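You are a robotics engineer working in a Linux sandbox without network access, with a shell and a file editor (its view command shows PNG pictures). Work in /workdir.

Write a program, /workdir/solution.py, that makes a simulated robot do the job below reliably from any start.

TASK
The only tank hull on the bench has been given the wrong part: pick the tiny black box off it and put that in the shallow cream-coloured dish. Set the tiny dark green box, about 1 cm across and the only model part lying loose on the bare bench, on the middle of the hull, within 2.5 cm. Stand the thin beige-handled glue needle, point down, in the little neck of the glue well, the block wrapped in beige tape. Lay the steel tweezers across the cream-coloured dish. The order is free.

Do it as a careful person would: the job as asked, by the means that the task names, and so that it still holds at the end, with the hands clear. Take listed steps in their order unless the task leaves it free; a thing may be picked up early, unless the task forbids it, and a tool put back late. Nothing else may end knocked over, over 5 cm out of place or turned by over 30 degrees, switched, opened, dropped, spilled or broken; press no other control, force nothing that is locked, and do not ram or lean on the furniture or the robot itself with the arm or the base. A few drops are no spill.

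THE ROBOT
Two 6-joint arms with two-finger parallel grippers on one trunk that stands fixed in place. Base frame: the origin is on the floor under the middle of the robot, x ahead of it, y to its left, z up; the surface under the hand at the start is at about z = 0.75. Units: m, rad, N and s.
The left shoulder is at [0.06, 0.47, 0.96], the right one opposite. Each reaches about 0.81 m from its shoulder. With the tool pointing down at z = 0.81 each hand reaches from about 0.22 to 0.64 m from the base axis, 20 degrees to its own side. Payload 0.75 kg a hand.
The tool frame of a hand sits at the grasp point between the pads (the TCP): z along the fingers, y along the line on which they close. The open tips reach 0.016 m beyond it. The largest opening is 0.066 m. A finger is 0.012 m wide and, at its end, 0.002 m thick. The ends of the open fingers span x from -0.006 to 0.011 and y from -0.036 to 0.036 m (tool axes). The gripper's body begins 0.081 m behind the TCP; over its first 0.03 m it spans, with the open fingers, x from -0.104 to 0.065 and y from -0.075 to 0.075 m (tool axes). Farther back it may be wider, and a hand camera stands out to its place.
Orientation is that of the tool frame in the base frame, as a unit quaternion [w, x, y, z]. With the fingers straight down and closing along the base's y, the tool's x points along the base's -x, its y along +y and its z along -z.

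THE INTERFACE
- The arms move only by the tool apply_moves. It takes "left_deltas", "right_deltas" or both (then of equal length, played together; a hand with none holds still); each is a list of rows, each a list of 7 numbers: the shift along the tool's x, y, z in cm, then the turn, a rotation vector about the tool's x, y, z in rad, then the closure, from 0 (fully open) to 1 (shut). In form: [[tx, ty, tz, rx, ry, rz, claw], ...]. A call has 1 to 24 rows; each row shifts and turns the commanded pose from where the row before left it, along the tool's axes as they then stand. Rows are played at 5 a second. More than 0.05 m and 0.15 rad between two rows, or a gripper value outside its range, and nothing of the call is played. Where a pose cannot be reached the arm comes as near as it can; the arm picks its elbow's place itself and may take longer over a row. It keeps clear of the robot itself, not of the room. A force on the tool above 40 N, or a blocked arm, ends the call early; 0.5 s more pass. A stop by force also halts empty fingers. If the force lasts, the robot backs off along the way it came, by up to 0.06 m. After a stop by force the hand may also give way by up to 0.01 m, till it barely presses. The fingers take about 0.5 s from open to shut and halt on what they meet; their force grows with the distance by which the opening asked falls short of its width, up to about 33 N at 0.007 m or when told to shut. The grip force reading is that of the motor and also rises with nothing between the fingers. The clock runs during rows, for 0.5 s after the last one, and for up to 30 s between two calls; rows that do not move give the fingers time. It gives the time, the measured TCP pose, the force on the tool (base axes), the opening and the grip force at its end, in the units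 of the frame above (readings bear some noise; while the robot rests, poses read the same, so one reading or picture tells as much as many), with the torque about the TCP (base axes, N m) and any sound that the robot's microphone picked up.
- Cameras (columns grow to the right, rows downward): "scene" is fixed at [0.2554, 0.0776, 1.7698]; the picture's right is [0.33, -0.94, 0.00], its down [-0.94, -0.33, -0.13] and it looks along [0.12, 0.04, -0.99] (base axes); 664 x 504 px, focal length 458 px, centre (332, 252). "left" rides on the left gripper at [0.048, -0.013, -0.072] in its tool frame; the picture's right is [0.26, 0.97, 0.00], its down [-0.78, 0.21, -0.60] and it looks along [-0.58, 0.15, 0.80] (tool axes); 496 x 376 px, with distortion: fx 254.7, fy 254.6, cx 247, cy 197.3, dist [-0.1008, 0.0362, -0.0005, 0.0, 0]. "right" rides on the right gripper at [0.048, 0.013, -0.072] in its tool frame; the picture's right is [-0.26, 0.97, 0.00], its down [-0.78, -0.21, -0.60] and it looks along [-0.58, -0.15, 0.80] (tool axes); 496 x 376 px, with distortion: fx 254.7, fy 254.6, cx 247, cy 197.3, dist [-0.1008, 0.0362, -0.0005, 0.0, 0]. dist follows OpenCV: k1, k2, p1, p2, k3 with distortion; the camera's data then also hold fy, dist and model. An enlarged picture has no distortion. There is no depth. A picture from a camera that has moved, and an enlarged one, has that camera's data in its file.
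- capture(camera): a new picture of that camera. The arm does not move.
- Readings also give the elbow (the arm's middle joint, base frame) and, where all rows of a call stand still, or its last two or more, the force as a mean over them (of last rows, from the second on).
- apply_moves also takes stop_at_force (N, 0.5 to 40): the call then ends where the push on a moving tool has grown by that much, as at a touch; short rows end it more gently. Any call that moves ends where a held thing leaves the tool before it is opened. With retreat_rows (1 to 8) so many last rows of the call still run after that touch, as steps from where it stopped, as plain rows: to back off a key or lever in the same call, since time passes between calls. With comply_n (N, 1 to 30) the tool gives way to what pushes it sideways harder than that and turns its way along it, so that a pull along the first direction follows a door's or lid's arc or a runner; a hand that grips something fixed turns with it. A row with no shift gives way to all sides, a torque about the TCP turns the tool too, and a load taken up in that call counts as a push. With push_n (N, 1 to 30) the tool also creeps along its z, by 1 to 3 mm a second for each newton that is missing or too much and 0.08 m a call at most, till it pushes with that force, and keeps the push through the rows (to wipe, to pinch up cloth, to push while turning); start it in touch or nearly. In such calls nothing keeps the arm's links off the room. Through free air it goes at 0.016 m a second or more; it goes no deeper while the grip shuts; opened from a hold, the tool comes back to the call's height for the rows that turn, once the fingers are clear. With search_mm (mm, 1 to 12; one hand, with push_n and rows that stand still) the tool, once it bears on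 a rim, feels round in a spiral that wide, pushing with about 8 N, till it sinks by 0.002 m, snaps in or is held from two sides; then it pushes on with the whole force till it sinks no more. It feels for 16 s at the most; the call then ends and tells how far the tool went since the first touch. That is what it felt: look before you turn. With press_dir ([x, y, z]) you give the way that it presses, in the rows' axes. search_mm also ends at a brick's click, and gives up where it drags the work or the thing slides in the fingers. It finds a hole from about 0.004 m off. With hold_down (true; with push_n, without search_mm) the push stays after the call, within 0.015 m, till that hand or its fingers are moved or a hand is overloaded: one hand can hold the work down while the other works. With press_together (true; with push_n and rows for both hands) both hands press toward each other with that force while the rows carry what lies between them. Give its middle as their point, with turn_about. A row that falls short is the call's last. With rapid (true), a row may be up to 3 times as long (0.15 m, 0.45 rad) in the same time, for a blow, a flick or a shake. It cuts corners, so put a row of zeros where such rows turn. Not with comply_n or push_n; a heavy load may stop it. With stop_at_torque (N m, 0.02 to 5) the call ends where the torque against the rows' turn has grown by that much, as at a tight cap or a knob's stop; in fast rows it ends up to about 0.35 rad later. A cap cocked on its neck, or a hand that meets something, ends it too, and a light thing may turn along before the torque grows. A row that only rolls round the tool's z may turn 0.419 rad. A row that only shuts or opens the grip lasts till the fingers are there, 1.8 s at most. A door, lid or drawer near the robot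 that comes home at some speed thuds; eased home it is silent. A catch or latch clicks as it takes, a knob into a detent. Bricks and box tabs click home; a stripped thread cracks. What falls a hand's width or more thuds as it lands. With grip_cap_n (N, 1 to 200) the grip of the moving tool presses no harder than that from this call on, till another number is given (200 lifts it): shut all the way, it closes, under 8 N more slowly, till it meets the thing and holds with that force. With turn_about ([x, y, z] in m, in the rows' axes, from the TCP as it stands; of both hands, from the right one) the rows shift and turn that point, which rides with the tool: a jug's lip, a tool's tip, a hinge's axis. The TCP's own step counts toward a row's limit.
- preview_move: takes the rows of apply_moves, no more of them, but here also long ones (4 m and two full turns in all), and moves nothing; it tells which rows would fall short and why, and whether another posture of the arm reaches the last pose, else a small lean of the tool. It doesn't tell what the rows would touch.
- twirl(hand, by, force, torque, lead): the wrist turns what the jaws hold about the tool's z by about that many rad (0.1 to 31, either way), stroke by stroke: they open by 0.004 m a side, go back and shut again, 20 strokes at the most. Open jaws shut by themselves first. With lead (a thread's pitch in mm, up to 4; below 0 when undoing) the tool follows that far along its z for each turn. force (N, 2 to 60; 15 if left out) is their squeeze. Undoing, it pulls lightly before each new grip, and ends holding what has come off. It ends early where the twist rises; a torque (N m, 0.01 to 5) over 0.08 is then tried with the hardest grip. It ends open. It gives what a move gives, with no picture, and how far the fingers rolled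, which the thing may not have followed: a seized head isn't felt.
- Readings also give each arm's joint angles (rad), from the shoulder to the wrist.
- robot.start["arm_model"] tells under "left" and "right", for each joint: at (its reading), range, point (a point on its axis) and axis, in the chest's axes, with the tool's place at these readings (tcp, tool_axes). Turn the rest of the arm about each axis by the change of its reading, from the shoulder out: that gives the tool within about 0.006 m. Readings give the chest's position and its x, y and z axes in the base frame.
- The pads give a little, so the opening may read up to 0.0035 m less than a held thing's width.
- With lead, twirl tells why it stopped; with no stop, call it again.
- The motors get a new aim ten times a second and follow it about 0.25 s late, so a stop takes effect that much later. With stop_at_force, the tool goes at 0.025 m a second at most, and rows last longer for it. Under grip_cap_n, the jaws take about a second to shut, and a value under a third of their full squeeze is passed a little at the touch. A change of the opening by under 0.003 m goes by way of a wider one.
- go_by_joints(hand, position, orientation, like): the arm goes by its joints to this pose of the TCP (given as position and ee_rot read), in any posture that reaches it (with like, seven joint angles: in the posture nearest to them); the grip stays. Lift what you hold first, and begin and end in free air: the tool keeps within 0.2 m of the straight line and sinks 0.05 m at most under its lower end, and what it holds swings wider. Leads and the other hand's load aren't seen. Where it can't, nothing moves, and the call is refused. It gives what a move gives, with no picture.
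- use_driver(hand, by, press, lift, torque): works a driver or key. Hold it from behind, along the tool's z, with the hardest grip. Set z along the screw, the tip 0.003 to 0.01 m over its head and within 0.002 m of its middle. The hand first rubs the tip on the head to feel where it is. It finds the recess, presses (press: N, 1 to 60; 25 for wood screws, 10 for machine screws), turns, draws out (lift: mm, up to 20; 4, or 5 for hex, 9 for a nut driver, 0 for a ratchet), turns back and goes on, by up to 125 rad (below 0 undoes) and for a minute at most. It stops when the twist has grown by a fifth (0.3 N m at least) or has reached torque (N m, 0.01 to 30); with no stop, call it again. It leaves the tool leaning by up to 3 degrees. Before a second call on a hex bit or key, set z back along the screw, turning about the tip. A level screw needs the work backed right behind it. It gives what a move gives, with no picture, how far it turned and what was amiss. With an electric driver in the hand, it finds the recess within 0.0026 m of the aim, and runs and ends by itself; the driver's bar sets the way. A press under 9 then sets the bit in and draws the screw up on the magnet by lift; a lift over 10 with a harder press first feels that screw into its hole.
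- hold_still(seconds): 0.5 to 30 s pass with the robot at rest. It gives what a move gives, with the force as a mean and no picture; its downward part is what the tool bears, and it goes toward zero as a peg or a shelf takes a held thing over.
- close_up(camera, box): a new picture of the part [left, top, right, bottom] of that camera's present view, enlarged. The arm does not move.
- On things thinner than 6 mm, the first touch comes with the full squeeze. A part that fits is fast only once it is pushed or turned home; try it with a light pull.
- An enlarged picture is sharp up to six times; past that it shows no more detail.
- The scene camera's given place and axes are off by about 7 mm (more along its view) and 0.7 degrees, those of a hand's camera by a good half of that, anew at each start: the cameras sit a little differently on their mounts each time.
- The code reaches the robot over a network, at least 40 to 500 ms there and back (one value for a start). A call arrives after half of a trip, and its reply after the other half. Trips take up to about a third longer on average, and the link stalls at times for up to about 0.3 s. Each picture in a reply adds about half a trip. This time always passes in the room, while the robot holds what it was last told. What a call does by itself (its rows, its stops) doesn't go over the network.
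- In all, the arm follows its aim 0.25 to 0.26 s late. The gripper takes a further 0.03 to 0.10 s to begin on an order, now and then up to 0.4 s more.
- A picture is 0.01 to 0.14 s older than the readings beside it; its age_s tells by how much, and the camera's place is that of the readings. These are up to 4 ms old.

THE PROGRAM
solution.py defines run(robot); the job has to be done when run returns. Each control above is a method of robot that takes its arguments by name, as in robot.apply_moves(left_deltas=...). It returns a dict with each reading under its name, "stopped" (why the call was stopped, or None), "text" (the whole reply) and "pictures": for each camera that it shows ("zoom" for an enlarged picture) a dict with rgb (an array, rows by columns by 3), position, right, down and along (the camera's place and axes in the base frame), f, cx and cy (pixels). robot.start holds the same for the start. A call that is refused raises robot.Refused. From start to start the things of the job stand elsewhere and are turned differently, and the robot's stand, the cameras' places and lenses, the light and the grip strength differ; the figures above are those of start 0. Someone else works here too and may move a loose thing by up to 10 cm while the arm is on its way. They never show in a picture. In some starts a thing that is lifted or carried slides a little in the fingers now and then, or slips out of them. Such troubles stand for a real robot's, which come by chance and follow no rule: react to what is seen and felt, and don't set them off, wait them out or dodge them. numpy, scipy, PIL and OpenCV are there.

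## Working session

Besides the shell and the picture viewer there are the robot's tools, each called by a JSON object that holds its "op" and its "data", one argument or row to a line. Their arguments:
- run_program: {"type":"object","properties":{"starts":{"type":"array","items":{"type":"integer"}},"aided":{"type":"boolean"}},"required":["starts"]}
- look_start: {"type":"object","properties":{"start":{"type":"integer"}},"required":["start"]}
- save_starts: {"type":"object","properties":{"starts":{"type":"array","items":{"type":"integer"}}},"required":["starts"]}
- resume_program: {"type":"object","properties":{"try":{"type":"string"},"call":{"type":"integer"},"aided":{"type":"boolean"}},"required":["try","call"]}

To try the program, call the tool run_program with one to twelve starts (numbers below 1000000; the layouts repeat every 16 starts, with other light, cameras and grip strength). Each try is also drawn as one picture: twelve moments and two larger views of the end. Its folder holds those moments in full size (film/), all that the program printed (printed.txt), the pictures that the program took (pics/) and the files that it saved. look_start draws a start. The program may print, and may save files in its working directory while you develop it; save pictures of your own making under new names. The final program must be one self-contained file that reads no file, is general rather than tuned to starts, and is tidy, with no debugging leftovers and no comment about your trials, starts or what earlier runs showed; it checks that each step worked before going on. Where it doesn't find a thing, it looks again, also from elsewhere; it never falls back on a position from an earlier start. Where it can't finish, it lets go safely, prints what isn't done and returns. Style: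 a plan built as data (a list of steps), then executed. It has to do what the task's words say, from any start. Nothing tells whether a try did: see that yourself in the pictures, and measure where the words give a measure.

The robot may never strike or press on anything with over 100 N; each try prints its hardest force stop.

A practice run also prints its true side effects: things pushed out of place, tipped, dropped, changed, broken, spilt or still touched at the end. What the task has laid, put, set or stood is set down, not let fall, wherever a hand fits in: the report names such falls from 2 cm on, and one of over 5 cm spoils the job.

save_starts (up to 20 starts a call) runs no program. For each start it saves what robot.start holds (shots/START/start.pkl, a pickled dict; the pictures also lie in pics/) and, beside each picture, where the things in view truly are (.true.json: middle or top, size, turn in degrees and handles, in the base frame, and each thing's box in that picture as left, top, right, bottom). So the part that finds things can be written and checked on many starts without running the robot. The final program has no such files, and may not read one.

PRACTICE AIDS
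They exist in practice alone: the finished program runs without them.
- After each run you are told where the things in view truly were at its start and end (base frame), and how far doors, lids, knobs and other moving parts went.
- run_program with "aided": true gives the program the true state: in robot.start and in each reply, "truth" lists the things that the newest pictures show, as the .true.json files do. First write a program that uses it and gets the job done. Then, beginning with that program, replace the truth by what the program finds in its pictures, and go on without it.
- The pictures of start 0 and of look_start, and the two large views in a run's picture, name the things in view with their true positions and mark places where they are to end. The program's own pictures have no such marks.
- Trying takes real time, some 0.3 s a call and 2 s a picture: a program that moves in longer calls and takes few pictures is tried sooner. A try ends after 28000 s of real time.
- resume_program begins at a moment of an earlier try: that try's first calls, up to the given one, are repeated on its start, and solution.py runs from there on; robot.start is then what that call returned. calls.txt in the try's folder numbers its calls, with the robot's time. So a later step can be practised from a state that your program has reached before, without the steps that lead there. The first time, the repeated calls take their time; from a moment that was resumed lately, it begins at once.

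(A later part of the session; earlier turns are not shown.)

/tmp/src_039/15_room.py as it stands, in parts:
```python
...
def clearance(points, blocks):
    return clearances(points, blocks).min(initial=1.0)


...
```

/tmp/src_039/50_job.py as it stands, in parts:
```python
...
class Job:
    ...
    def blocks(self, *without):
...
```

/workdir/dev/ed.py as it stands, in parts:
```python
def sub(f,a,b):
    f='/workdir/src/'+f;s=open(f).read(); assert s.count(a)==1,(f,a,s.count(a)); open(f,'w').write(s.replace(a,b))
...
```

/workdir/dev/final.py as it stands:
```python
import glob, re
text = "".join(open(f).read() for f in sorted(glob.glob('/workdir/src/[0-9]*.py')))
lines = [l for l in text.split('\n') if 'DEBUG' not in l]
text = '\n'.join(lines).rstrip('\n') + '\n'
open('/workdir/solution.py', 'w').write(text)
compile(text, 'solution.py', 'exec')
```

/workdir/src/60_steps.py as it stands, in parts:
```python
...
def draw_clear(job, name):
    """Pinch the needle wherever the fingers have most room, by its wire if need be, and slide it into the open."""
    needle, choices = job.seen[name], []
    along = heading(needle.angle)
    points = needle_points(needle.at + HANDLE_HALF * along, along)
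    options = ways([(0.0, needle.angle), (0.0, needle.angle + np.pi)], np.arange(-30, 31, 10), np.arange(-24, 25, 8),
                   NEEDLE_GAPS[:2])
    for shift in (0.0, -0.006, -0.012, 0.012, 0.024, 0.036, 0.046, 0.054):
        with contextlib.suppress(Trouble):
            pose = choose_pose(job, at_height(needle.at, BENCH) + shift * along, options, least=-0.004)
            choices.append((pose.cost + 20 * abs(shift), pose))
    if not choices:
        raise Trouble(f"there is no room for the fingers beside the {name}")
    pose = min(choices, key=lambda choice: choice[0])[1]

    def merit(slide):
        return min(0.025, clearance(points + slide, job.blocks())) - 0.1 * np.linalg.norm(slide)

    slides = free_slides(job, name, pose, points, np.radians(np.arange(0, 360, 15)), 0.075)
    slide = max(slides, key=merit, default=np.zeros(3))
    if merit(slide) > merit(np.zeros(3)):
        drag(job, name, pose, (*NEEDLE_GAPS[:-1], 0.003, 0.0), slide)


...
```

```bash
cd /workdir && cat dev/mc.py; cat src/10_arm.py src/15_room.py
```

```text
from lib import *
import solution as S
class Done(Exception):pass
JOBS={};FIXED={201:(.61,.03,25),105:(.692,.103,35),206:(.377,.145,90)}
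def make(s):
    if s not in JOBS:
        D=data(s);JOBS[s]=(D.st,D.L.errors,D.tiles)
    st,err,tiles=JOBS[s]
    job=Job(Thing(start=st,Refused=KeyError));job.arm.errors=err;job.map=tiles
    job.lids,job.seen=pickle.load(open(f'/tmp/seen{s}.pkl','rb'));return job
def follow(self,path,**o):
    q0=self.q;self.q=np.array(path[-1]);return q0,self.q,np.zeros(6)
def grip(self,gap,**o):self.gap=gap;self.opening=max(gap,.004);self.squeeze=10
Arm.follow=follow;Arm.push=lambda *a:None;Arm.grip=grip;Arm.examine=lambda *a:None
S.skim=lambda *a:True
def rod(name,t):
    if name=='needle':return t.at+np.linspace(-.012,.056,18)[:,None]*heading(t.angle)
    if name=='tweezers':return t.at+np.linspace(-.07,.07,30)[:,None]*heading(t.angle)
    return t.at[None]
def free(job,name,t):
    dy=job.seen['hull'].at[1]-.17
    B=[b for n in('hull','dish','well') for b in SHAPES[n](job.seen[n])]+[block(l.at,.026,.9) for l in job.lids]
    B+=[block((x,y+dy),r,.77) for x,y,r in[(.274,.023,.022),(.261,-.063,.042),(.407,-.079,.045),(.33,-.134,.045),(.485,-.085,.03)]]+[block((.57,-.085+dy),0.002,.77,0,(.045,.04))]
    p=rod(name,t);p[:,2]=.752
    return clearance(p,B)>(-0.002 if name=='needle' else 0.003) and p[:,0].min()>.21
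def case(a):
    name,k=a;rng=np.random.default_rng(k);s=k%16;job=make(s);t=job.seen[name];at,an=t.at.copy(),t.angle
    while True:
        t.at=at+rng.uniform(.06,.085)*heading(rng.uniform(0,7));t.angle=an+rng.uniform(-.7,.7)
        if free(job,name,t):break
    if k in FIXED:t.at[:2]=FIXED[k][:2];t.angle=np.radians(FIXED[k][2])
    tag=f'{k} L{s} {t.at[:2].round(3).tolist()} {np.degrees(t.angle)%360:.0f} reach {apart(t.at,job.arm.chain.points[0]):.3f}'
    job.update=lambda n,*a,**k:job.seen[n]
    log=[];step=[p for p in PLAN if p.thing==name][0]
    close=S.touch;lift0=S.lift
    def co(job,name,pose):
        gaps=pose.way.gap>.004
        log.append('RAKE'*(not gaps)+'%d/%d/%d(%.1f,s%d)'%(*np.round(np.degrees(pose.way[1:4])),pose.cost,(pose.at-t.at)@heading(t.angle)*1e3));close(job,name,pose);co.pose=pose;co.rake=not gaps
    def li(job,h):
        if not job.held:
            pose=co.pose;sw=(pose.way.facing-t.angle+np.pi/2)%np.pi-np.pi/2;sl=at_height(job.arm.true_pose()[0]-pose.at,0)
            if co.rake:
                c=pose.at.copy()
                for _ in range(50):
                    c=c+sl/50;u=heading(t.angle);n=np.cross(UP,u);n*=np.sign(n@sl);sft=(c-t.at)@u;pen=(c-t.at)@n+.011
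                    if pen>0 and abs(sft)<.07:
                        v=pen/(1+sft**2/.045**2);t.at=t.at+v*n;t.angle+=v*sft/.045**2*np.cross(u,n)[2]
                log.append(f'slid{(sl[:2]*1e3).round()}'+('' if free(job,name,t) else 'CLASH'));return lift0(job,h)
            t.at=at_height(pose.at+turn(sw*UP)@at_height(t.at-pose.at,0)+sl,t.at[2]);t.angle+=sw;log.append(f'slid{(sl[:2]*1e3).round()}'+('' if free(job,name,t) else 'CLASH'))
        lift0(job,h)
    S.touch=co;S.lift=li;ok=False;t0=time.time()
    for _ in range(4):
        try:job.step_aside();step.pick(job,name);ok=True;break
        except Trouble as e:
            if 'new grip' not in str(e):log.append(str(e)[:40]);break
    S.touch=close;S.lift=lift0
    return ok,len(log),f'{tag} {" ".join(log)} {time.time()-t0:.0f}s'
if __name__=='__main__':
    from multiprocessing import Pool
    name,n=sys.argv[1],sys.argv[2];ks=range(int(n)) if n.isdigit() else eval(n);c=collections.Counter()
    with Pool(2) as p:
        for ok,m,r in p.imap(case,[(name,k) for k in ks]):
            c[ok,m>1]+=1
            if not ok or len(sys.argv)>3 and (m>1 or sys.argv[3]=='all'):print('ok  ' if ok else 'FAIL',r,flush=True)
    print(name,dict(c))
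# ---------------------------------------------------------------- the arm

JOINTS = [0, 1, 3, 4, 5, 6]
TIP = np.array([0.004, 0.0, 0.016])
FULL_GAP = 0.066
STRAIGHT = 0.15
NEGLIGIBLE = np.array([0.0008, 0.001, 0.001, 0.002, 0.002, 0.005])


class Chain:
    """Kinematics of one arm, as its motors read it."""

    def __init__(self, start, side):
        model, chest = start["arm_model"][side], np.array(start["chest position"])
        self.zero = np.array(model["at"])[JOINTS]
        self.limits = np.array(model["range"])[JOINTS]
        self.points = np.array(model["point"])[JOINTS] + chest
        self.axes = unit(np.array(model["axis"])[JOINTS])
        self.cross = np.array([np.cross(np.eye(3), a) for a in self.axes])
        self.tcp = np.array(model["tcp"]) + chest
        self.span = np.linalg.norm(np.diff(self.points[[1, 2, 4]], axis=0), axis=1).sum()
        self.tool = Rotation.from_matrix(np.array(model["tool_axes"]).T).as_matrix()

    def links(self, q):
        """TCP, tool axes, and a point and the direction of each joint's axis."""
        R, t, points, axes = np.eye(3), np.zeros(3), [], []
        for axis, K, point, angle in zip(self.axes, self.cross, self.points, q - self.zero):
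            axes.append(R @ axis)
            points.append(R @ point + t)
            step = np.eye(3) + np.sin(angle) * K + (1 - np.cos(angle)) * K @ K
            t = t + R @ (point - step @ point)
            R = R @ step
        return R @ self.tcp + t, R @ self.tool, np.array(points), np.array(axes)

    def pose(self, q):
        return self.links(q)[:2]

    def solve(self, p, R, q, pose=None):
        """Joint angles near q that give this pose, or None."""
        q = np.array(q, float)
        for _ in range(40):
            here, axes_now, points, axes = self.links(q)
            if pose:
                here, axes_now = pose(q)
            miss = np.r_[p - here, turn_vector(R @ axes_now.T)]
            if abs(miss).max() < 2e-5:
                return q
            J = np.vstack([np.cross(axes, here - points).T, axes.T])
            step = np.linalg.solve(J.T @ J + 1e-6 * np.eye(6), J.T @ miss)
            q += step * min(1.0, 0.4 / abs(step).max())
        return None


class Arm:
    """Moves the fingertips of one arm to true poses, in spite of joint friction and reading errors."""

    def __init__(self, robot, side):
        self.robot, self.side = robot, side
        self.chain = Chain(robot.start, side)
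        self.errors = np.zeros(12)  # six joint offsets, then the shift and turn of the camera on its mount
        self.gap = FULL_GAP
        # A joint moves only when its command leads it by more than `slack` either side of `bias`.
        self.bias = np.array([0.0, -0.011, 0.006, 0.0, -0.005, 0.0])
        self.slack = np.array([0.003, 0.017, 0.007, 0.003, 0.004, 0.003])
        self.doubt = np.array([np.diag([0.01, 0.4 * slack]) ** 2 for slack in self.slack])
        self.read(robot.start)
        self.command = self.q.copy()
        camera, (p, R) = Camera(robot.start["pictures"][side]), self.read_pose
        self.mount = R.T @ (camera.p - p), R.T @ camera.R

    def read(self, reply):
        self.reply = reply
        w, x, y, z = reply[self.side + "_ee_rot"]
        self.read_pose = np.array(reply[self.side + "_position"]), Rotation.from_quat([x, y, z, w]).as_matrix()
        coarse = np.array(reply[self.side + "_joint angles"])[JOINTS]
        fine = self.chain.solve(*self.read_pose, coarse)
        self.q = coarse if fine is None or abs(fine - coarse).max() > 0.02 else fine
        self.opening, self.squeeze = reply[self.side + "_finger_gap"], reply[self.side + "_grasp_force"]

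    def true_pose(self, q=None):
        """Where the middle of the fingertips truly is, and the tool's axes."""
        p, R = self.chain.pose((self.q if q is None else q) + self.errors[:6])
        return p + R @ TIP, R

    def true_camera(self, camera, errors=None):
        errors = self.errors if errors is None else errors
        p, R = self.chain.pose(camera.q + errors[:6])
        return camera.placed(p + R @ (self.mount[0] + errors[6:9]), R @ turn(errors[9:]) @ self.mount[1])

    def look(self, box=None):
        """A picture by the hand's camera, or a close-up of a part, with the fingers masked out."""
        if box is None:
            camera = Camera(self.robot.capture(camera=self.side)["pictures"][self.side])
        else:
            camera = Camera(self.robot.close_up(camera=self.side, box=box)["pictures"]["zoom"])
        R = camera.R @ self.mount[1].T
        q = self.chain.solve(camera.p - R @ self.mount[0], R, self.q)
        if box is None and q is not None and abs(q - self.q).max() < 0.02:
            self.q = q
        camera.q = self.q
        camera = self.true_camera(camera)
        p, R = self.true_pose()
        hidden = np.zeros(camera.rgb.shape[:2], np.uint8)
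        for finger in finger_corners(self.opening, spare=0.001):
            pixels = camera.project(p + between(finger[:-4]) @ R.T)
            cv2.fillConvexPoly(hidden, cv2.convexHull(np.clip(pixels, -3000, 3000).astype(np.int32)), 1)
        camera.usable = ~grow(hidden, 2)
        return camera

    def examine(self, point, radius):
        """A picture, and a close-up of what lies within that radius of a point."""
        whole = self.look()
        frame = np.array(whole.rgb.shape[1::-1])
        reach = 1.15 * radius * whole.focal[0] / ((point - whole.p) @ whole.R[:, 2])
        half = frame / 2 * np.clip(2 * reach / frame[1], 1 / 6, 0.7)
        middle = np.clip(whole.project(point), half, frame - half)
        return [whole, expose_like(self.look([int(v) for v in (*(middle - half), *(middle + half))]), whole)]

    def joints_for(self, p, R, near=None, margin=0.04):
        q = self.chain.solve(p, R, self.q if near is None else near, self.true_pose)
        if q is None or (q < self.chain.limits[:, 0] + margin).any() or (q > self.chain.limits[:, 1] - margin).any():
            return None
        return q

    def rows(self, start, goal):
        """Rows that lead from one joint command to another, each with the command it ends on."""
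        (p0, R0), (p1, R1) = self.chain.pose(start), self.chain.pose(goal)
        shift, swing = R0.T @ (p1 - p0), turn_vector(R0.T @ R1)
        if np.linalg.norm(shift) > 0.048 or np.linalg.norm(swing) > 0.145:
            return self.rows(start, (start + goal) / 2) + self.rows((start + goal) / 2, goal)
        return [([*map(float, 100 * shift), *map(float, swing), float(np.clip(1 - self.gap / FULL_GAP, 0, 1))], goal)]

    def by_rows(self, commands, **options):
        steps = [step for pair in zip([self.command, *commands], commands) for step in self.rows(*pair)]
        for first in range(0, len(steps), 24):
            rows, reached = zip(*steps[first:first + 24])
            self.read(self.robot.apply_moves(**{self.side + "_deltas": list(rows)}, **options))
            self.command = reached[-1]
            self.check_played()

    def by_joints(self, command):
        p, R = self.chain.pose(command)
        self.read(self.robot.go_by_joints(hand=self.side, position=p.tolist(), like=np.insert(command, 2, 0.0).tolist(),
                                          orientation=np.roll(Rotation.from_matrix(R).as_quat(), 1).tolist()))
        self.command = command

    def check_played(self):
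        """After a call that ended early, give the arm a known command again."""
        reason = self.reply["stopped"] or ("out of reach" in self.reply["text"] and "out of reach")
        if reason:
            DEBUG and print('  STOP', [l for l in self.reply['text'].split('\n') if not l.startswith(('right_', 'chest'))])
            self.command = self.q
            with contextlib.suppress(self.robot.Refused):
                self.by_joints(self.q + self.bias)
            self.doubt[:, 0, 0] += 0.005 ** 2
            raise Trouble(f"the {self.side} arm was stopped: {reason}")

    def play(self, commands):
        """Send joint commands. Rows cannot take the wrist through straight, so that stretch goes by the joints."""
        bends = np.array([command[4] for command in [self.command, *commands]])
        straight = np.minimum(bends[:-1] * np.sign(bends[1:]), abs(bends[1:])) < STRAIGHT
        for is_straight, stretch in itertools.groupby(zip(straight, commands), key=lambda pair: pair[0]):
            stretch = [command for _, command in stretch]
            if is_straight:
                self.by_joints(stretch[-1])
                self.check_played()
            else:
                self.by_rows(stretch)

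    def follow(self, path):
        """Take the joints through these angles, leading each by its friction."""
        start, commands = self.q, []
        last, lead, sense = start, self.command - start, np.zeros(6)
        for q in path:
            moving = abs(q - last) > NEGLIGIBLE
            sense = np.where(moving, np.sign(q - last), sense)
            new_lead = np.where(moving, self.bias + sense * self.slack, lead)
            if not commands and abs(new_lead - lead).max() > 0.006:
                commands.append(start + lead + 0.85 * (new_lead - lead))
            last, lead = np.where(moving, q, last), new_lead
            commands.append(last + lead)
        self.play(commands)
        return start, last, sense

    def learn(self, start, aim, sense):
        """One Kalman step for each joint's bias and slack, from how far it stopped short."""
        self.doubt[:, 0, 0] += (0.03 * min(abs(aim - start).max(), 0.6)) ** 2 + 0.001 ** 2
        effect = np.c_[abs(sense), sense]
        spread = np.einsum("jab,jb->ja", self.doubt, effect)
        gain = spread / ((spread * effect).sum(1, keepdims=True) + 0.002 ** 2)
        stuck = abs(self.q - start) < 0.0005
        short = np.clip(aim - self.q + 0.002 * sense * stuck, -0.03, 0.03)
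        self.bias += gain[:, 0] * short
        self.slack = np.clip(self.slack + gain[:, 1] * short, 0.001, 0.035)
        self.doubt -= gain[:, :, None] * spread[:, None, :]

    def line(self, p, R, stride, near=None, partly=False):
        """Joint angles along the straight line to this pose; None, or the first part, if that fails."""
        q = self.q if near is None else near
        p0, R0 = self.true_pose(q)
        swing = turn_vector(R @ R0.T)
        count = int(max(1, np.ceil(np.linalg.norm(p - p0) / stride), np.ceil(np.linalg.norm(swing) / 0.1)))
        path = []
        for part in np.arange(1, count + 1) / count:
            following = self.joints_for(p0 + part * (p - p0), turn(part * swing) @ R0, q, margin=0.02)
            if following is None or abs(following - q).max() > 0.6:
                return path if partly else None
            path.append(following)
            q = following
        return path

    def move(self, p, R, within=None, stride=0.02, touching=False):
        """Go straight to a true pose; with `within`, correct until that near. Returns what is left to go."""
        for _ in range(6):
            path = self.line(p, R, stride)
            if path is None:
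                raise Trouble(f"the {self.side} arm cannot reach {np.round(p, 3)}")
            outcome = self.follow(path + path[-1:] * 2)
            if not touching:
                self.learn(*outcome)
            left = p - self.true_pose()[0]
            DEBUG > 1 and print('   move', np.round(p, 4), np.round(left * 1e3, 1), 'touch' * touching)
            if within is None or np.linalg.norm(left * (1, 1, 0.5)) < within:
                break
        return left

    def wrist(self, p, R):
        """Where the wrist lies from the shoulder at this pose, or None if the arm is plainly too short."""
        wrist = p - 0.216 * R[:, 2] - self.chain.points[1]
        return wrist if np.linalg.norm(wrist) < self.chain.span + 0.01 else None

    def posture(self, p, R):
        """Joint angles for a true pose, with the elbow up and the wrist not flipped, or None."""
        chain, wrist = self.chain, self.wrist(p, R)
        if wrist is None:
            return None
        seed = np.array([bearing(wrist) * chain.axes[0, 2], 0.3, 1.8, 0.0, 1.0, 0.0])
        axes = chain.links(seed)[3]
        forearm = unit(np.cross(axes[2], axes[3]))
        seed[4] = np.copysign(1.0, forearm @ R[:, 2] * (forearm @ chain.pose(seed)[1][:, 2]))
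        now = chain.pose(seed)[1]
        seed[5] = bearing(now.T @ R[:, 0]) * np.sign(chain.links(seed)[3][5] @ now[:, 2])
        q = self.joints_for(p, R, seed)
        return q if q is not None and abs(q[4]) > 2 * STRAIGHT else None

    def sweep(self, goal, start=None):
        """Joint angles evenly from here to the goal, in strides that fit a row."""
        start = self.q if start is None else start
        poses = [self.chain.pose(q) for q in np.linspace(start, goal, 7)]
        pace = max(max(np.linalg.norm(b[0] - a[0]) / 0.035, np.linalg.norm(turn_vector(b[1] @ a[1].T)) / 0.11)
                   for a, b in zip(poses, poses[1:]))
        count = int(np.ceil(max(6 * pace, abs(goal - start).max() / 0.15, 1)))
        return list(np.linspace(start, goal, count + 1)[1:])

    def grip(self, gap, **options):
        """Ask for this opening and wait until the fingers are there or have halted."""
        self.gap = gap
        for _ in range(4):
            before = self.opening
            self.by_rows([self.command] * 3, **options)
            if abs(self.opening - gap) < 0.001 or abs(self.opening - before) < 0.0003:
                break

    def height(self):
        return self.true_pose()[0][2]

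    def push(self, shift):
        """Move the command on by this shift, whether or not the hand has followed it so far."""
        p, R = self.true_pose()
        q = self.joints_for(p + shift, R, margin=0.0)
        if q is None:
            raise Trouble(f"the {self.side} arm is at the end of its reach")
        self.by_rows([self.command + q - self.q] * 2)


# ---------------------------------------------------------------- the hand's shape, and room to move it

# Cross-sections of a finger in tool axes: z, thickness, and the span in x of its inner and its outer face.
FINGER = [(0.016, 0.002, (-0.001, 0.009), (-0.001, 0.009)), (0.006, 0.006, (-0.005, 0.011), (-0.003, 0.009)),
          (-0.035, 0.022, (-0.020, 0.020), (-0.012, 0.014)), (-0.055, 0.032, (-0.028, 0.025), (-0.016, 0.018)),
          (-0.078, 0.040, (-0.029, 0.031), (-0.029, 0.031))]
# Opposite corners of the rail, camera, motor, bracket and wrist, in tool axes.
BODY = [((-0.022, -0.078, -0.108), (0.033, 0.078, -0.078)), ((0.030, -0.036, -0.105), (0.066, 0.012, -0.068)),
        ((-0.045, -0.035, -0.140), (0.030, 0.035, -0.088)), ((-0.115, -0.028, -0.150), (-0.045, 0.028, -0.098)),
        ((-0.040, -0.040, -0.250), (0.040, 0.040, -0.140))]


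def finger_corners(gap, spare=0.0):
    """The corners of each finger's cross-sections, measured from the middle of the fingertips."""
    return [np.array([(x + grown, side * (gap / 2 + y), z + spare) for z, thickness, inner, outer in FINGER
                      for y, span in ((-spare, inner), (thickness + spare, outer))
                      for x, grown in zip(span, (-spare, spare))]) - TIP for side in (-1, 1)]


def between(corners):
    """Points along the edges that join successive cross-sections."""
    return np.linspace(corners[:-4], corners[4:], 5).reshape(-1, 3)


def finger_points(gap):
    corners = [between(finger).reshape(-1, 4, 3) for finger in finger_corners(gap)]
    return np.concatenate([np.linspace(c[:, :2], c[:, 2:], 4).reshape(-1, 3) for c in corners])


def box_points(low, high):
    steps = [np.linspace(a, b, int((b - a) / 0.02) + 2) for a, b in zip(low, high)]
    points = np.array(list(itertools.product(*steps)))
    return points[(np.isclose(points, low) | np.isclose(points, high)).any(1)] - TIP


BODY_POINTS = np.concatenate([box_points(*box) for box in BODY])


def block(centre, radius, top, angle=0.0, half=(0.0, 0.0)):
    """An upright obstacle: all within `radius` of a rectangle with these half sides, up to the height `top`."""
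    return Thing(centre=np.array(centre[:2]), radius=radius, top=top, axes=turn(angle * UP)[:2, :2], half=half)


def clearances(points, blocks):
    """The least distance from these points to each block; below zero inside it."""
    def outside(a, b):
        return np.where((a > 0) & (b > 0), np.hypot(a, b), np.maximum(a, b))

    sides = [outside(*(abs((points[:, :2] - b.centre) @ b.axes) - b.half).T) - b.radius for b in blocks]
    return np.array([outside(side, points[:, 2] - b.top).min() for side, b in zip(sides, blocks)])


def clearance(points, blocks):
    return clearances(points, blocks).min(initial=1.0)


LOW_THINGS, TALL_THINGS = block((0, 0), 9.0, BENCH + 0.018), block((0, 0), 9.0, BENCH + 0.14)
NO_LOAD = np.zeros((0, 3))


def outline(arm, load):
    """Points all over the hand and its load, measured from the middle of the fingertips."""
    return np.concatenate([BODY_POINTS, finger_points(max(arm.gap, arm.opening)), load])


def travel(arm, p, R, blocks, load=NO_LOAD, margin=0.015):
    """Take the hand and its load to a pose by the lowest of a few routes that is clear."""
    shape = outline(arm, load)

    def room(q):
        here, axes = arm.true_pose(q)
        return clearances(here + shape @ axes.T, blocks + [LOW_THINGS])

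    goal = arm.posture(p, R)
    if goal is None:
        raise Trouble(f"the {arm.side} arm cannot reach {np.round(p, 3)}")
    at_ends = np.minimum(room(arm.q), room(goal))
    wanted = np.minimum(margin, at_ends - 0.2 * abs(at_ends) - 0.001)
    ends = [(arm.true_pose(), arm.q), ((p, R), goal)]
    route, most = None, -1.0
    for level in [0.0, 0.785, 0.80, 0.82, 0.84, 0.86, 0.88, 0.90, 0.93, 0.96, 1.0, 1.05]:
        ramps = [[q] + (arm.line(at_height(at, level), axes, 0.02, q, partly=True) if level > at[2] else [])
                 for (at, axes), q in ends]
        across = arm.sweep(ramps[1][-1], ramps[0][-1])
        path = ramps[0][1:] + across + ramps[1][-2::-1]
        spare = min((room(q) - wanted).min() for q in path)
        if spare > most:
            route, most = path, spare
        if spare >= 0:
            break
    if most < -0.6 * margin:
        raise Trouble(f"there is no clear way to {np.round(p, 3)}")
    DEBUG > 1 and print('   travel', level, round(most, 4), len(route))
    arm.learn(*arm.follow(route + [goal]))
```

```bash
cd /workdir && grep -n "HANDLE_HALF, WIRE\|WIRE =\|HANDLE_HALF =" src/*.py | head; export OMP_NUM_THREADS=1; python3 dev/final.py; cd dev; python3 mc.py needle "[206]" all; cat ed.py
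```

```text
src/36_things.py:3:HANDLE_HALF, HANDLE_RADIUS, WIRE = 0.012, 0.002, 0.044
src/60_steps.py:369:    return shoulder + np.linspace(-2 * HANDLE_HALF, WIRE, 12)[:, None] * along
ok   206 L14 [0.377, 0.145] 90 reach 0.454 270/-10/0(0.6,s-12) slid[-29.   8.] 270/-18/8(0.3,s2) 3s
needle {(True, True): 1}
def sub(f,a,b):
    f='/workdir/src/'+f;s=open(f).read(); assert s.count(a)==1,(f,a,s.count(a)); open(f,'w').write(s.replace(a,b))
def cut(f,a,b,new):
    f='/workdir/src/'+f;s=open(f).read();i=s.index(a);j=s.index(b,i) if b else len(s);open(f,'w').write(s[:i]+new+s[j:])
```

```bash
cd /workdir && grep -B14 'slide' runs/042_start206/full.txt | grep -E 'axes|slide' | head -40
```

```text
  axes [268. -20.   0.] [15, 0, 0] 2.37
  axes [ 88. -30.   0.] [15, 0, -4] 4.03
  axes [ 88. -10.   0.] [15, 0, 5] 0.89
  axes [ 88. -10.   0.] [15, 0, 13] 0.27
  slide [-0.026  0.015  0.   ]
  axes [268.   0.  24.] [10, 0, -3] 4.49
  axes [268.   0.  24.] [10, 0, -3] 4.43
  axes [268. -20.   0.] [15, 0, -4] 3.82
  axes [268.   0.  24.] [10, 0, -4] 4.61
  axes [268.   0.  24.] [10, 0, -4] 4.63
  axes [ 88. -20.   0.] [15, 0, -1] 2.56
  axes [ 88. -10.   0.] [15, 0, 9] 0.59
  axes [88.  0.  0.] [15, 0, 13] 0.11
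  slide [-0.026  0.015  0.   ]
  axes [261. -22.  24.] [10, 0, -1] 3.52
  axes [262. -22.  24.] [10, 0, -1] 3.53
  axes [262.   0.  24.] [10, 0, -1] 3.68
  axes [262.   0.  24.] [10, 0, 0] 3.3
  axes [262.   0.  24.] [10, 0, 1] 2.92
  axes [262.   0.  24.] [10, 0, -3] 4.44
  axes [262.   0.  24.] [10, 0, -4] 4.56
  axes [ 82. -10.   0.] [15, 0, -1] 2.46
  axes [ 82. -10.   0.] [15, 0, 9] 0.57
  axes [82.  0.  0.] [15, 0, 13] 0.11
  slide [-0.021  0.021  0.   ]
```

```bash
cd /workdir/dev && python3 - <<'E'
from ed import *
sub('60_steps.py',"0.012, 0.024, 0.036, 0.046, 0.054):","0.012, 0.024, 0.036, 0.043, 0.049):")
sub('60_steps.py',"""    def merit(slide):
        return min(0.025, clearance(points + slide, job.blocks())) - 0.1 * np.linalg.norm(slide)
""","""    def merit(slide):
        # A pull toward the tip may draw the fingers off the wire.
        effort = 0.1 * np.linalg.norm(slide) + 0.2 * max(0.0, slide @ along)
        return min(0.025, clearance(points + slide, job.blocks())) - effort
""")
E
cd /workdir; dev/res.sh 041_start206 211
```

```text
(no output)
```

{"op": "resume_program", "data": {
  "try": "039_start206",
  "call": 218
}}

```text
start 206: the program ran to its end; ended at 591 s after 129 calls; force stops 0; side effects: none; picture: runs/044_start206/film.png
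truly, at the start (base frame, m): glue needle middle [0.32, 0.136, 0.752], turned 0.0 degrees; taped glue well middle [0.327, 0.0, 0.769], turned -90.0 degrees; stowage box middle [0.43, 0.17, 0.765], turned -90.0 degrees; dish flaps top [0.46, 0.342, 0.751], turned -82.0 degrees; stowage box middle [0.419, 0.271, 0.751], turned -68.0 degrees; glue-stained reject hull middle [0.43, 0.17, 0.759], turned 0.0 degrees; steel tweezers middle [0.66, 0.236, 0.754], turned 167.0 degrees; taped flap dish middle [0.46, 0.342, 0.756], turned -82.0 degrees; lid middle [0.474, -0.002, 0.868], turned 70.0 degrees; black dipping cap middle [0.274, 0.023, 0.754], turned -90.0 degrees; lid middle [0.5, 0.05, 0.878], turned -134.0 degrees; hook dish middle [0.261, -0.063, 0.757], turned -90.0 degrees; glue bottle middle [0.474, -0.002, 0.811], turned 70.0 degrees; hatch cover middle [0.395, -0.06, 0.752], turned -50.0 degrees; wheel dish middle [0.407, -0.079, 0.757], turned -90.0 degrees; spare wheel middle [0.423, -0.055, 0.753], turned -90.0 degrees
truly, at the end (base frame, m): glue needle middle [0.329, 0.001, 0.788], turned -157.0 degrees; taped glue well middle [0.327, 0.0, 0.769], turned -90.0 degrees; stowage box middle [0.453, 0.324, 0.753], turned 166.0 degrees; dish flaps top [0.464, 0.346, 0.751], turned -82.0 degrees; stowage box middle [0.426, 0.171, 0.765], turned -90.0 degrees; glue-stained reject hull middle [0.43, 0.168, 0.759], turned 0.0 degrees; steel tweezers middle [0.463, 0.351, 0.766], turned -164.0 degrees; taped flap dish middle [0.464, 0.346, 0.756], turned -82.0 degrees; counting scale middle [0.31, -0.68, 0.759], turned -87.0 degrees; reject bin middle [0.555, -0.47, 0.813], turned -90.0 degrees; counting scale tare button middle [0.227, -0.739, 0.769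], slid to -0.0 (shut 0.0, open 0.002); hatch dish middle [0.286, -0.221, 0.757], turned -90.0 degrees; masking tape middle [0.605, -0.32, 0.762], turned -90.0 degrees
truly, parts that move: counting scale tare button slides from 0 (shut) to 2 (open) mm: -0 at the start, -0 to -0 on the way, -0 at the end; dial turns from 0 (shut) to 355 (open) degrees: 0 at the start, 0 to 0 on the way, 0 at the end; tweezer arm turns from 0 (shut) to 6 (open) degrees: -0 at the start, -0 to -0 on the way, -0 at the end
Trouble: the needle lay awkwardly; now for a new grip
Trouble? no; placed [True, True, np.True_, np.True_]
```

```bash
cd /workdir && grep -v '^  axes' runs/044_start206/full.txt | cut -c1-160 | head -50
```

```text
-- call 2
  see hull ([0.4202, 0.1648, 0.763], 0, 1.0, '')
  see dish ([0.4575, 0.3431, 0.763], 0, 0.96, '')
  see well ([0.3161, 0.0028, 0.789], 95, 0.92, '')
  see black box None
  see green box ([0.4165, 0.1679, 0.763], -90, 0.1, True)
  see tweezers ([0.4555, 0.3448, 0.766], 196, 0.79, np.True_)
  see needle None
== needle 1 384.7
  see needle ([0.3675, 0.1509, 0.752], 87, 0.91, False)
  see needle ([0.3678, 0.1512, 0.752], 88, 0.9, False)
  slide [-0.03  0.    0.  ]
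  touch [0.7, 0.6, 0.6] 0.6 [-0.5  2. ] [-5.8, 3.3, 16.8]
  skim [1.1, 1.2, 0.3] [-11.3, 6.0, 6.9]
  gap 0.0092 0.1 [-0.   0.4  1.7] [1.5 0.  0.1]
  skim [0.3] [-7.3, 5.8, 5.5]
  gap 0.0057 0.0 [1.5 0.5 1.8] [ 0.  -0.7  0.2]
  skim [0.5] [-3.4, 2.1, 5.0]
  gap 0.0027 0.0 [ 1.5 -0.2  2. ] [0.4 0.1 0.1]
  skim [0.5] [-5.2, 3.1, 5.3]
  lean -0.3 7.2
  gap 0.0 22.4 [ 2.5 -0.5  1.7] [-0.1  0.1 -0.1]
Trouble: the needle lay awkwardly; now for a new grip
-- call 49
  see hull ([0.4231, 0.165, 0.763], 0, 1.0, '')
  see dish ([0.4575, 0.3431, 0.763], 0, 0.96, '')
  see well ([0.3161, 0.0027, 0.789], 95, 0.91, '')
  see black box None
  see green box ([0.4176, 0.1681, 0.763], -90, 0.1, True)
  see tweezers ([0.4557, 0.345, 0.766], 195, 0.79, np.True_)
  see needle ([0.2785, 0.1733, 0.752], 77, 0.94, False)
== needle 2 472.7
  see needle ([0.2785, 0.1725, 0.752], 78, 0.96, False)
  touch [1.1, 1.2, 1.1, 1.1] 1.2 [ 0.8 -0.8] [-8.7, 16.5, 12.3]
  skim [-0.1] [1.0, -0.8, 6.4]
  gap 0.0098 0.2 [0.7 0.3 3. ] [-0.1 -0.  -0.1]
  skim [-0.1] [0.0, 1.1, 5.0]
  gap 0.0074 1.6 [0.6 0.2 2.9] [-1.2  0.1  0.1]
  skim [-0.0] [0.9, -5.4, 6.6]
  lean -0.0 9.6
  gap 0.0032 12.2 [-0.7  0.3  3. ] [ 0.2 -0.1  0. ]
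  gap 0.0032 12.6
  side 50 [ 0.7 -1.7  0. ] 0.76 0.9
  side 115 [1.9 0.5 0. ] 0.88 0.99
  needle [ 0.6 -0.3  1.5] [0.011 0.004 1.   ] 0.3
  side 115 [1.9 0.4 0. ] 0.87 0.96
  side 50 [ 1.2 -0.9  0. ] 0.8 0.89
  needle [0.2 0.4 0. ] [-0.013 -0.003 -1.   ] 0.5
  tip [-0.8 -0.3 -8.9]
  side 50 [ 0.9 -0.8  0. ] 0.83 0.97
```

```bash
cd /workdir && export OMP_NUM_THREADS=1 && python3 dev/final.py && python3 dev/lint.py; awk 'length>120' solution.py; grep -n "DEBUG\|STATE\|pickle\|open(" solution.py; wc -l solution.py; rm -rf /tmp/src_045; cp -r src /tmp/src_045; cp solution.py /tmp/solution_045.py; cd dev && timeout 550 python3 plan.py 2>&1 | tail -20 | cut -c1-200
```

```text
unused top ['run']
Trouble unused methods []
Chain unused methods []
Arm unused methods []
Camera unused methods []
Grid unused methods []
Sheet unused methods []
Job unused methods []
attrs never read set()
locate_dish unused {'job'}
locate_well unused {'job'}
lay_tweezers unused {'name'}
undefined top box
undefined top spot
1826 solution.py
0 90/0/0(0.1) -15/0/0(0.0) top55 | -45/0/0(0.0) -90/0/0(0.0) top55 | 331/35/0(0.8) 0/35/0(0.7) top54 | 270/-22/0(0.1) -45/68/0(0.0) top109 |
1 -90/0/0(0.1) -15/0/0(0.0) top56 | -27/0/0(0.0) -89/0/0(0.0) top56 | 22/25/-10(1.2) 0/25/0(0.5) top57 | 270/-22/0(0.1) -45/68/0(0.0) top110 |
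2 90/0/0(0.1) -45/0/0(0.0) top55 | -45/0/0(0.0) 90/0/0(0.1) top55 | 332/25/-10(0.9) 0/25/0(0.5) top56 | 270/-10/8(0.4) -45/80/0(0.8) top110 |
3 -92/0/0(0.0) -15/0/0(0.0) top55 | 23/0/0(0.1) -89/0/0(0.0) top55 | 324/35/0(0.8) -75/35/0(0.7) top54 | 270/-22/0(0.1) -45/68/0(0.0) top109 |
4 90/0/0(0.1) -15/0/0(0.0) top55 | -39/0/0(0.0) -90/0/0(0.1) top55 | 308/30/0(1.4) -45/30/0(0.6) top55 | 270/-22/0(0.1) -45/68/0(0.0) top109 |
5 93/0/0(0.1) -15/0/0(0.0) top56 | -74/0/0(0.0) 91/0/0(0.1) top56 | 176/-20/0(0.5) -105/-20/0(0.4) top70 | 270/-22/0(0.1) -45/68/0(0.0) top110 |
6 -94/0/0(0.0) -15/0/0(0.0) top56 | -53/0/0(0.0) -90/0/0(0.0) top56 | 363/35/0(1.2) -60/35/0(0.7) top90 | 269/-22/0(0.1) -45/68/0(0.0) top110 |
7 -90/0/0(0.0) -15/16/0(0.3) top57 | -104/0/0(0.1) -90/0/0(0.0) top55 | 329/35/0(0.9) -30/35/0(0.6) top54 | 270/-22/0(0.1) -45/68/0(0.0) top109 |
8 90/0/0(0.1) -15/16/0(0.3) top57 | 14/0/0(0.1) 90/0/0(0.1) top55 | TROUBLE the tweezers lay awkwardly; now for a new grip 270/-22/0(0.1) -45/68/0(0.0) top109 |
9 90/0/0(0.1) -15/0/0(0.0) top56 | -8/0/0(0.0) 90/0/0(0.1) top56 | TROUBLE the tweezers lay awkwardly; now for a new grip 270/-22/0(0.1) -45/68/0(0.0) top109 |
10 -90/0/0(0.1) -15/0/0(0.0) top55 | -72/0/0(0.0) -90/0/0(0.0) top55 | 217/-25/10(1.1) -15/-25/0(0.4) top70 | 270/-22/0(0.1) -45/68/0(0.0) top109 |
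11 90/0/0(0.1) -15/8/0(0.1) top57 | 37/0/0(0.1) 90/0/0(0.1) top55 | 84/-15/-10(0.6) -105/-15/0(0.3) top70 | 270/-22/0(0.1) -45/68/0(0.0) top110 |
12 90/0/0(0.1) -15/0/0(0.0) top55 | 360/0/0(0.0) 89/0/0(0.1) top55 | 536/0/-10(0.8) -15/0/0(0.0) top69 | 270/-22/0(0.1) -45/68/0(0.0) top109 |
13 -90/0/0(0.0) -15/0/0(0.0) top55 | -45/0/0(0.0) -89/0/0(0.0) top55 | 322/35/-5(1.4) -60/35/0(0.7) top54 | 270/-22/0(0.1) -45/68/0(0.0) top109 |
14 90/0/0(0.1) -15/0/0(0.0) top55 | -67/0/0(0.0) 90/0/0(0.1) top55 | 347/25/0(0.5) 15/25/0(0.5) top56 | 270/-22/0(0.1) -45/68/0(0.0) top110 |
15 90/0/0(0.1) -15/0/0(0.0) top55 | -74/0/0(0.0) 90/0/0(0.1) top55 | 302/25/0(0.5) 0/25/0(0.5) top56 | 270/-22/0(0.1) -45/68/0(0.0) top110 |
```

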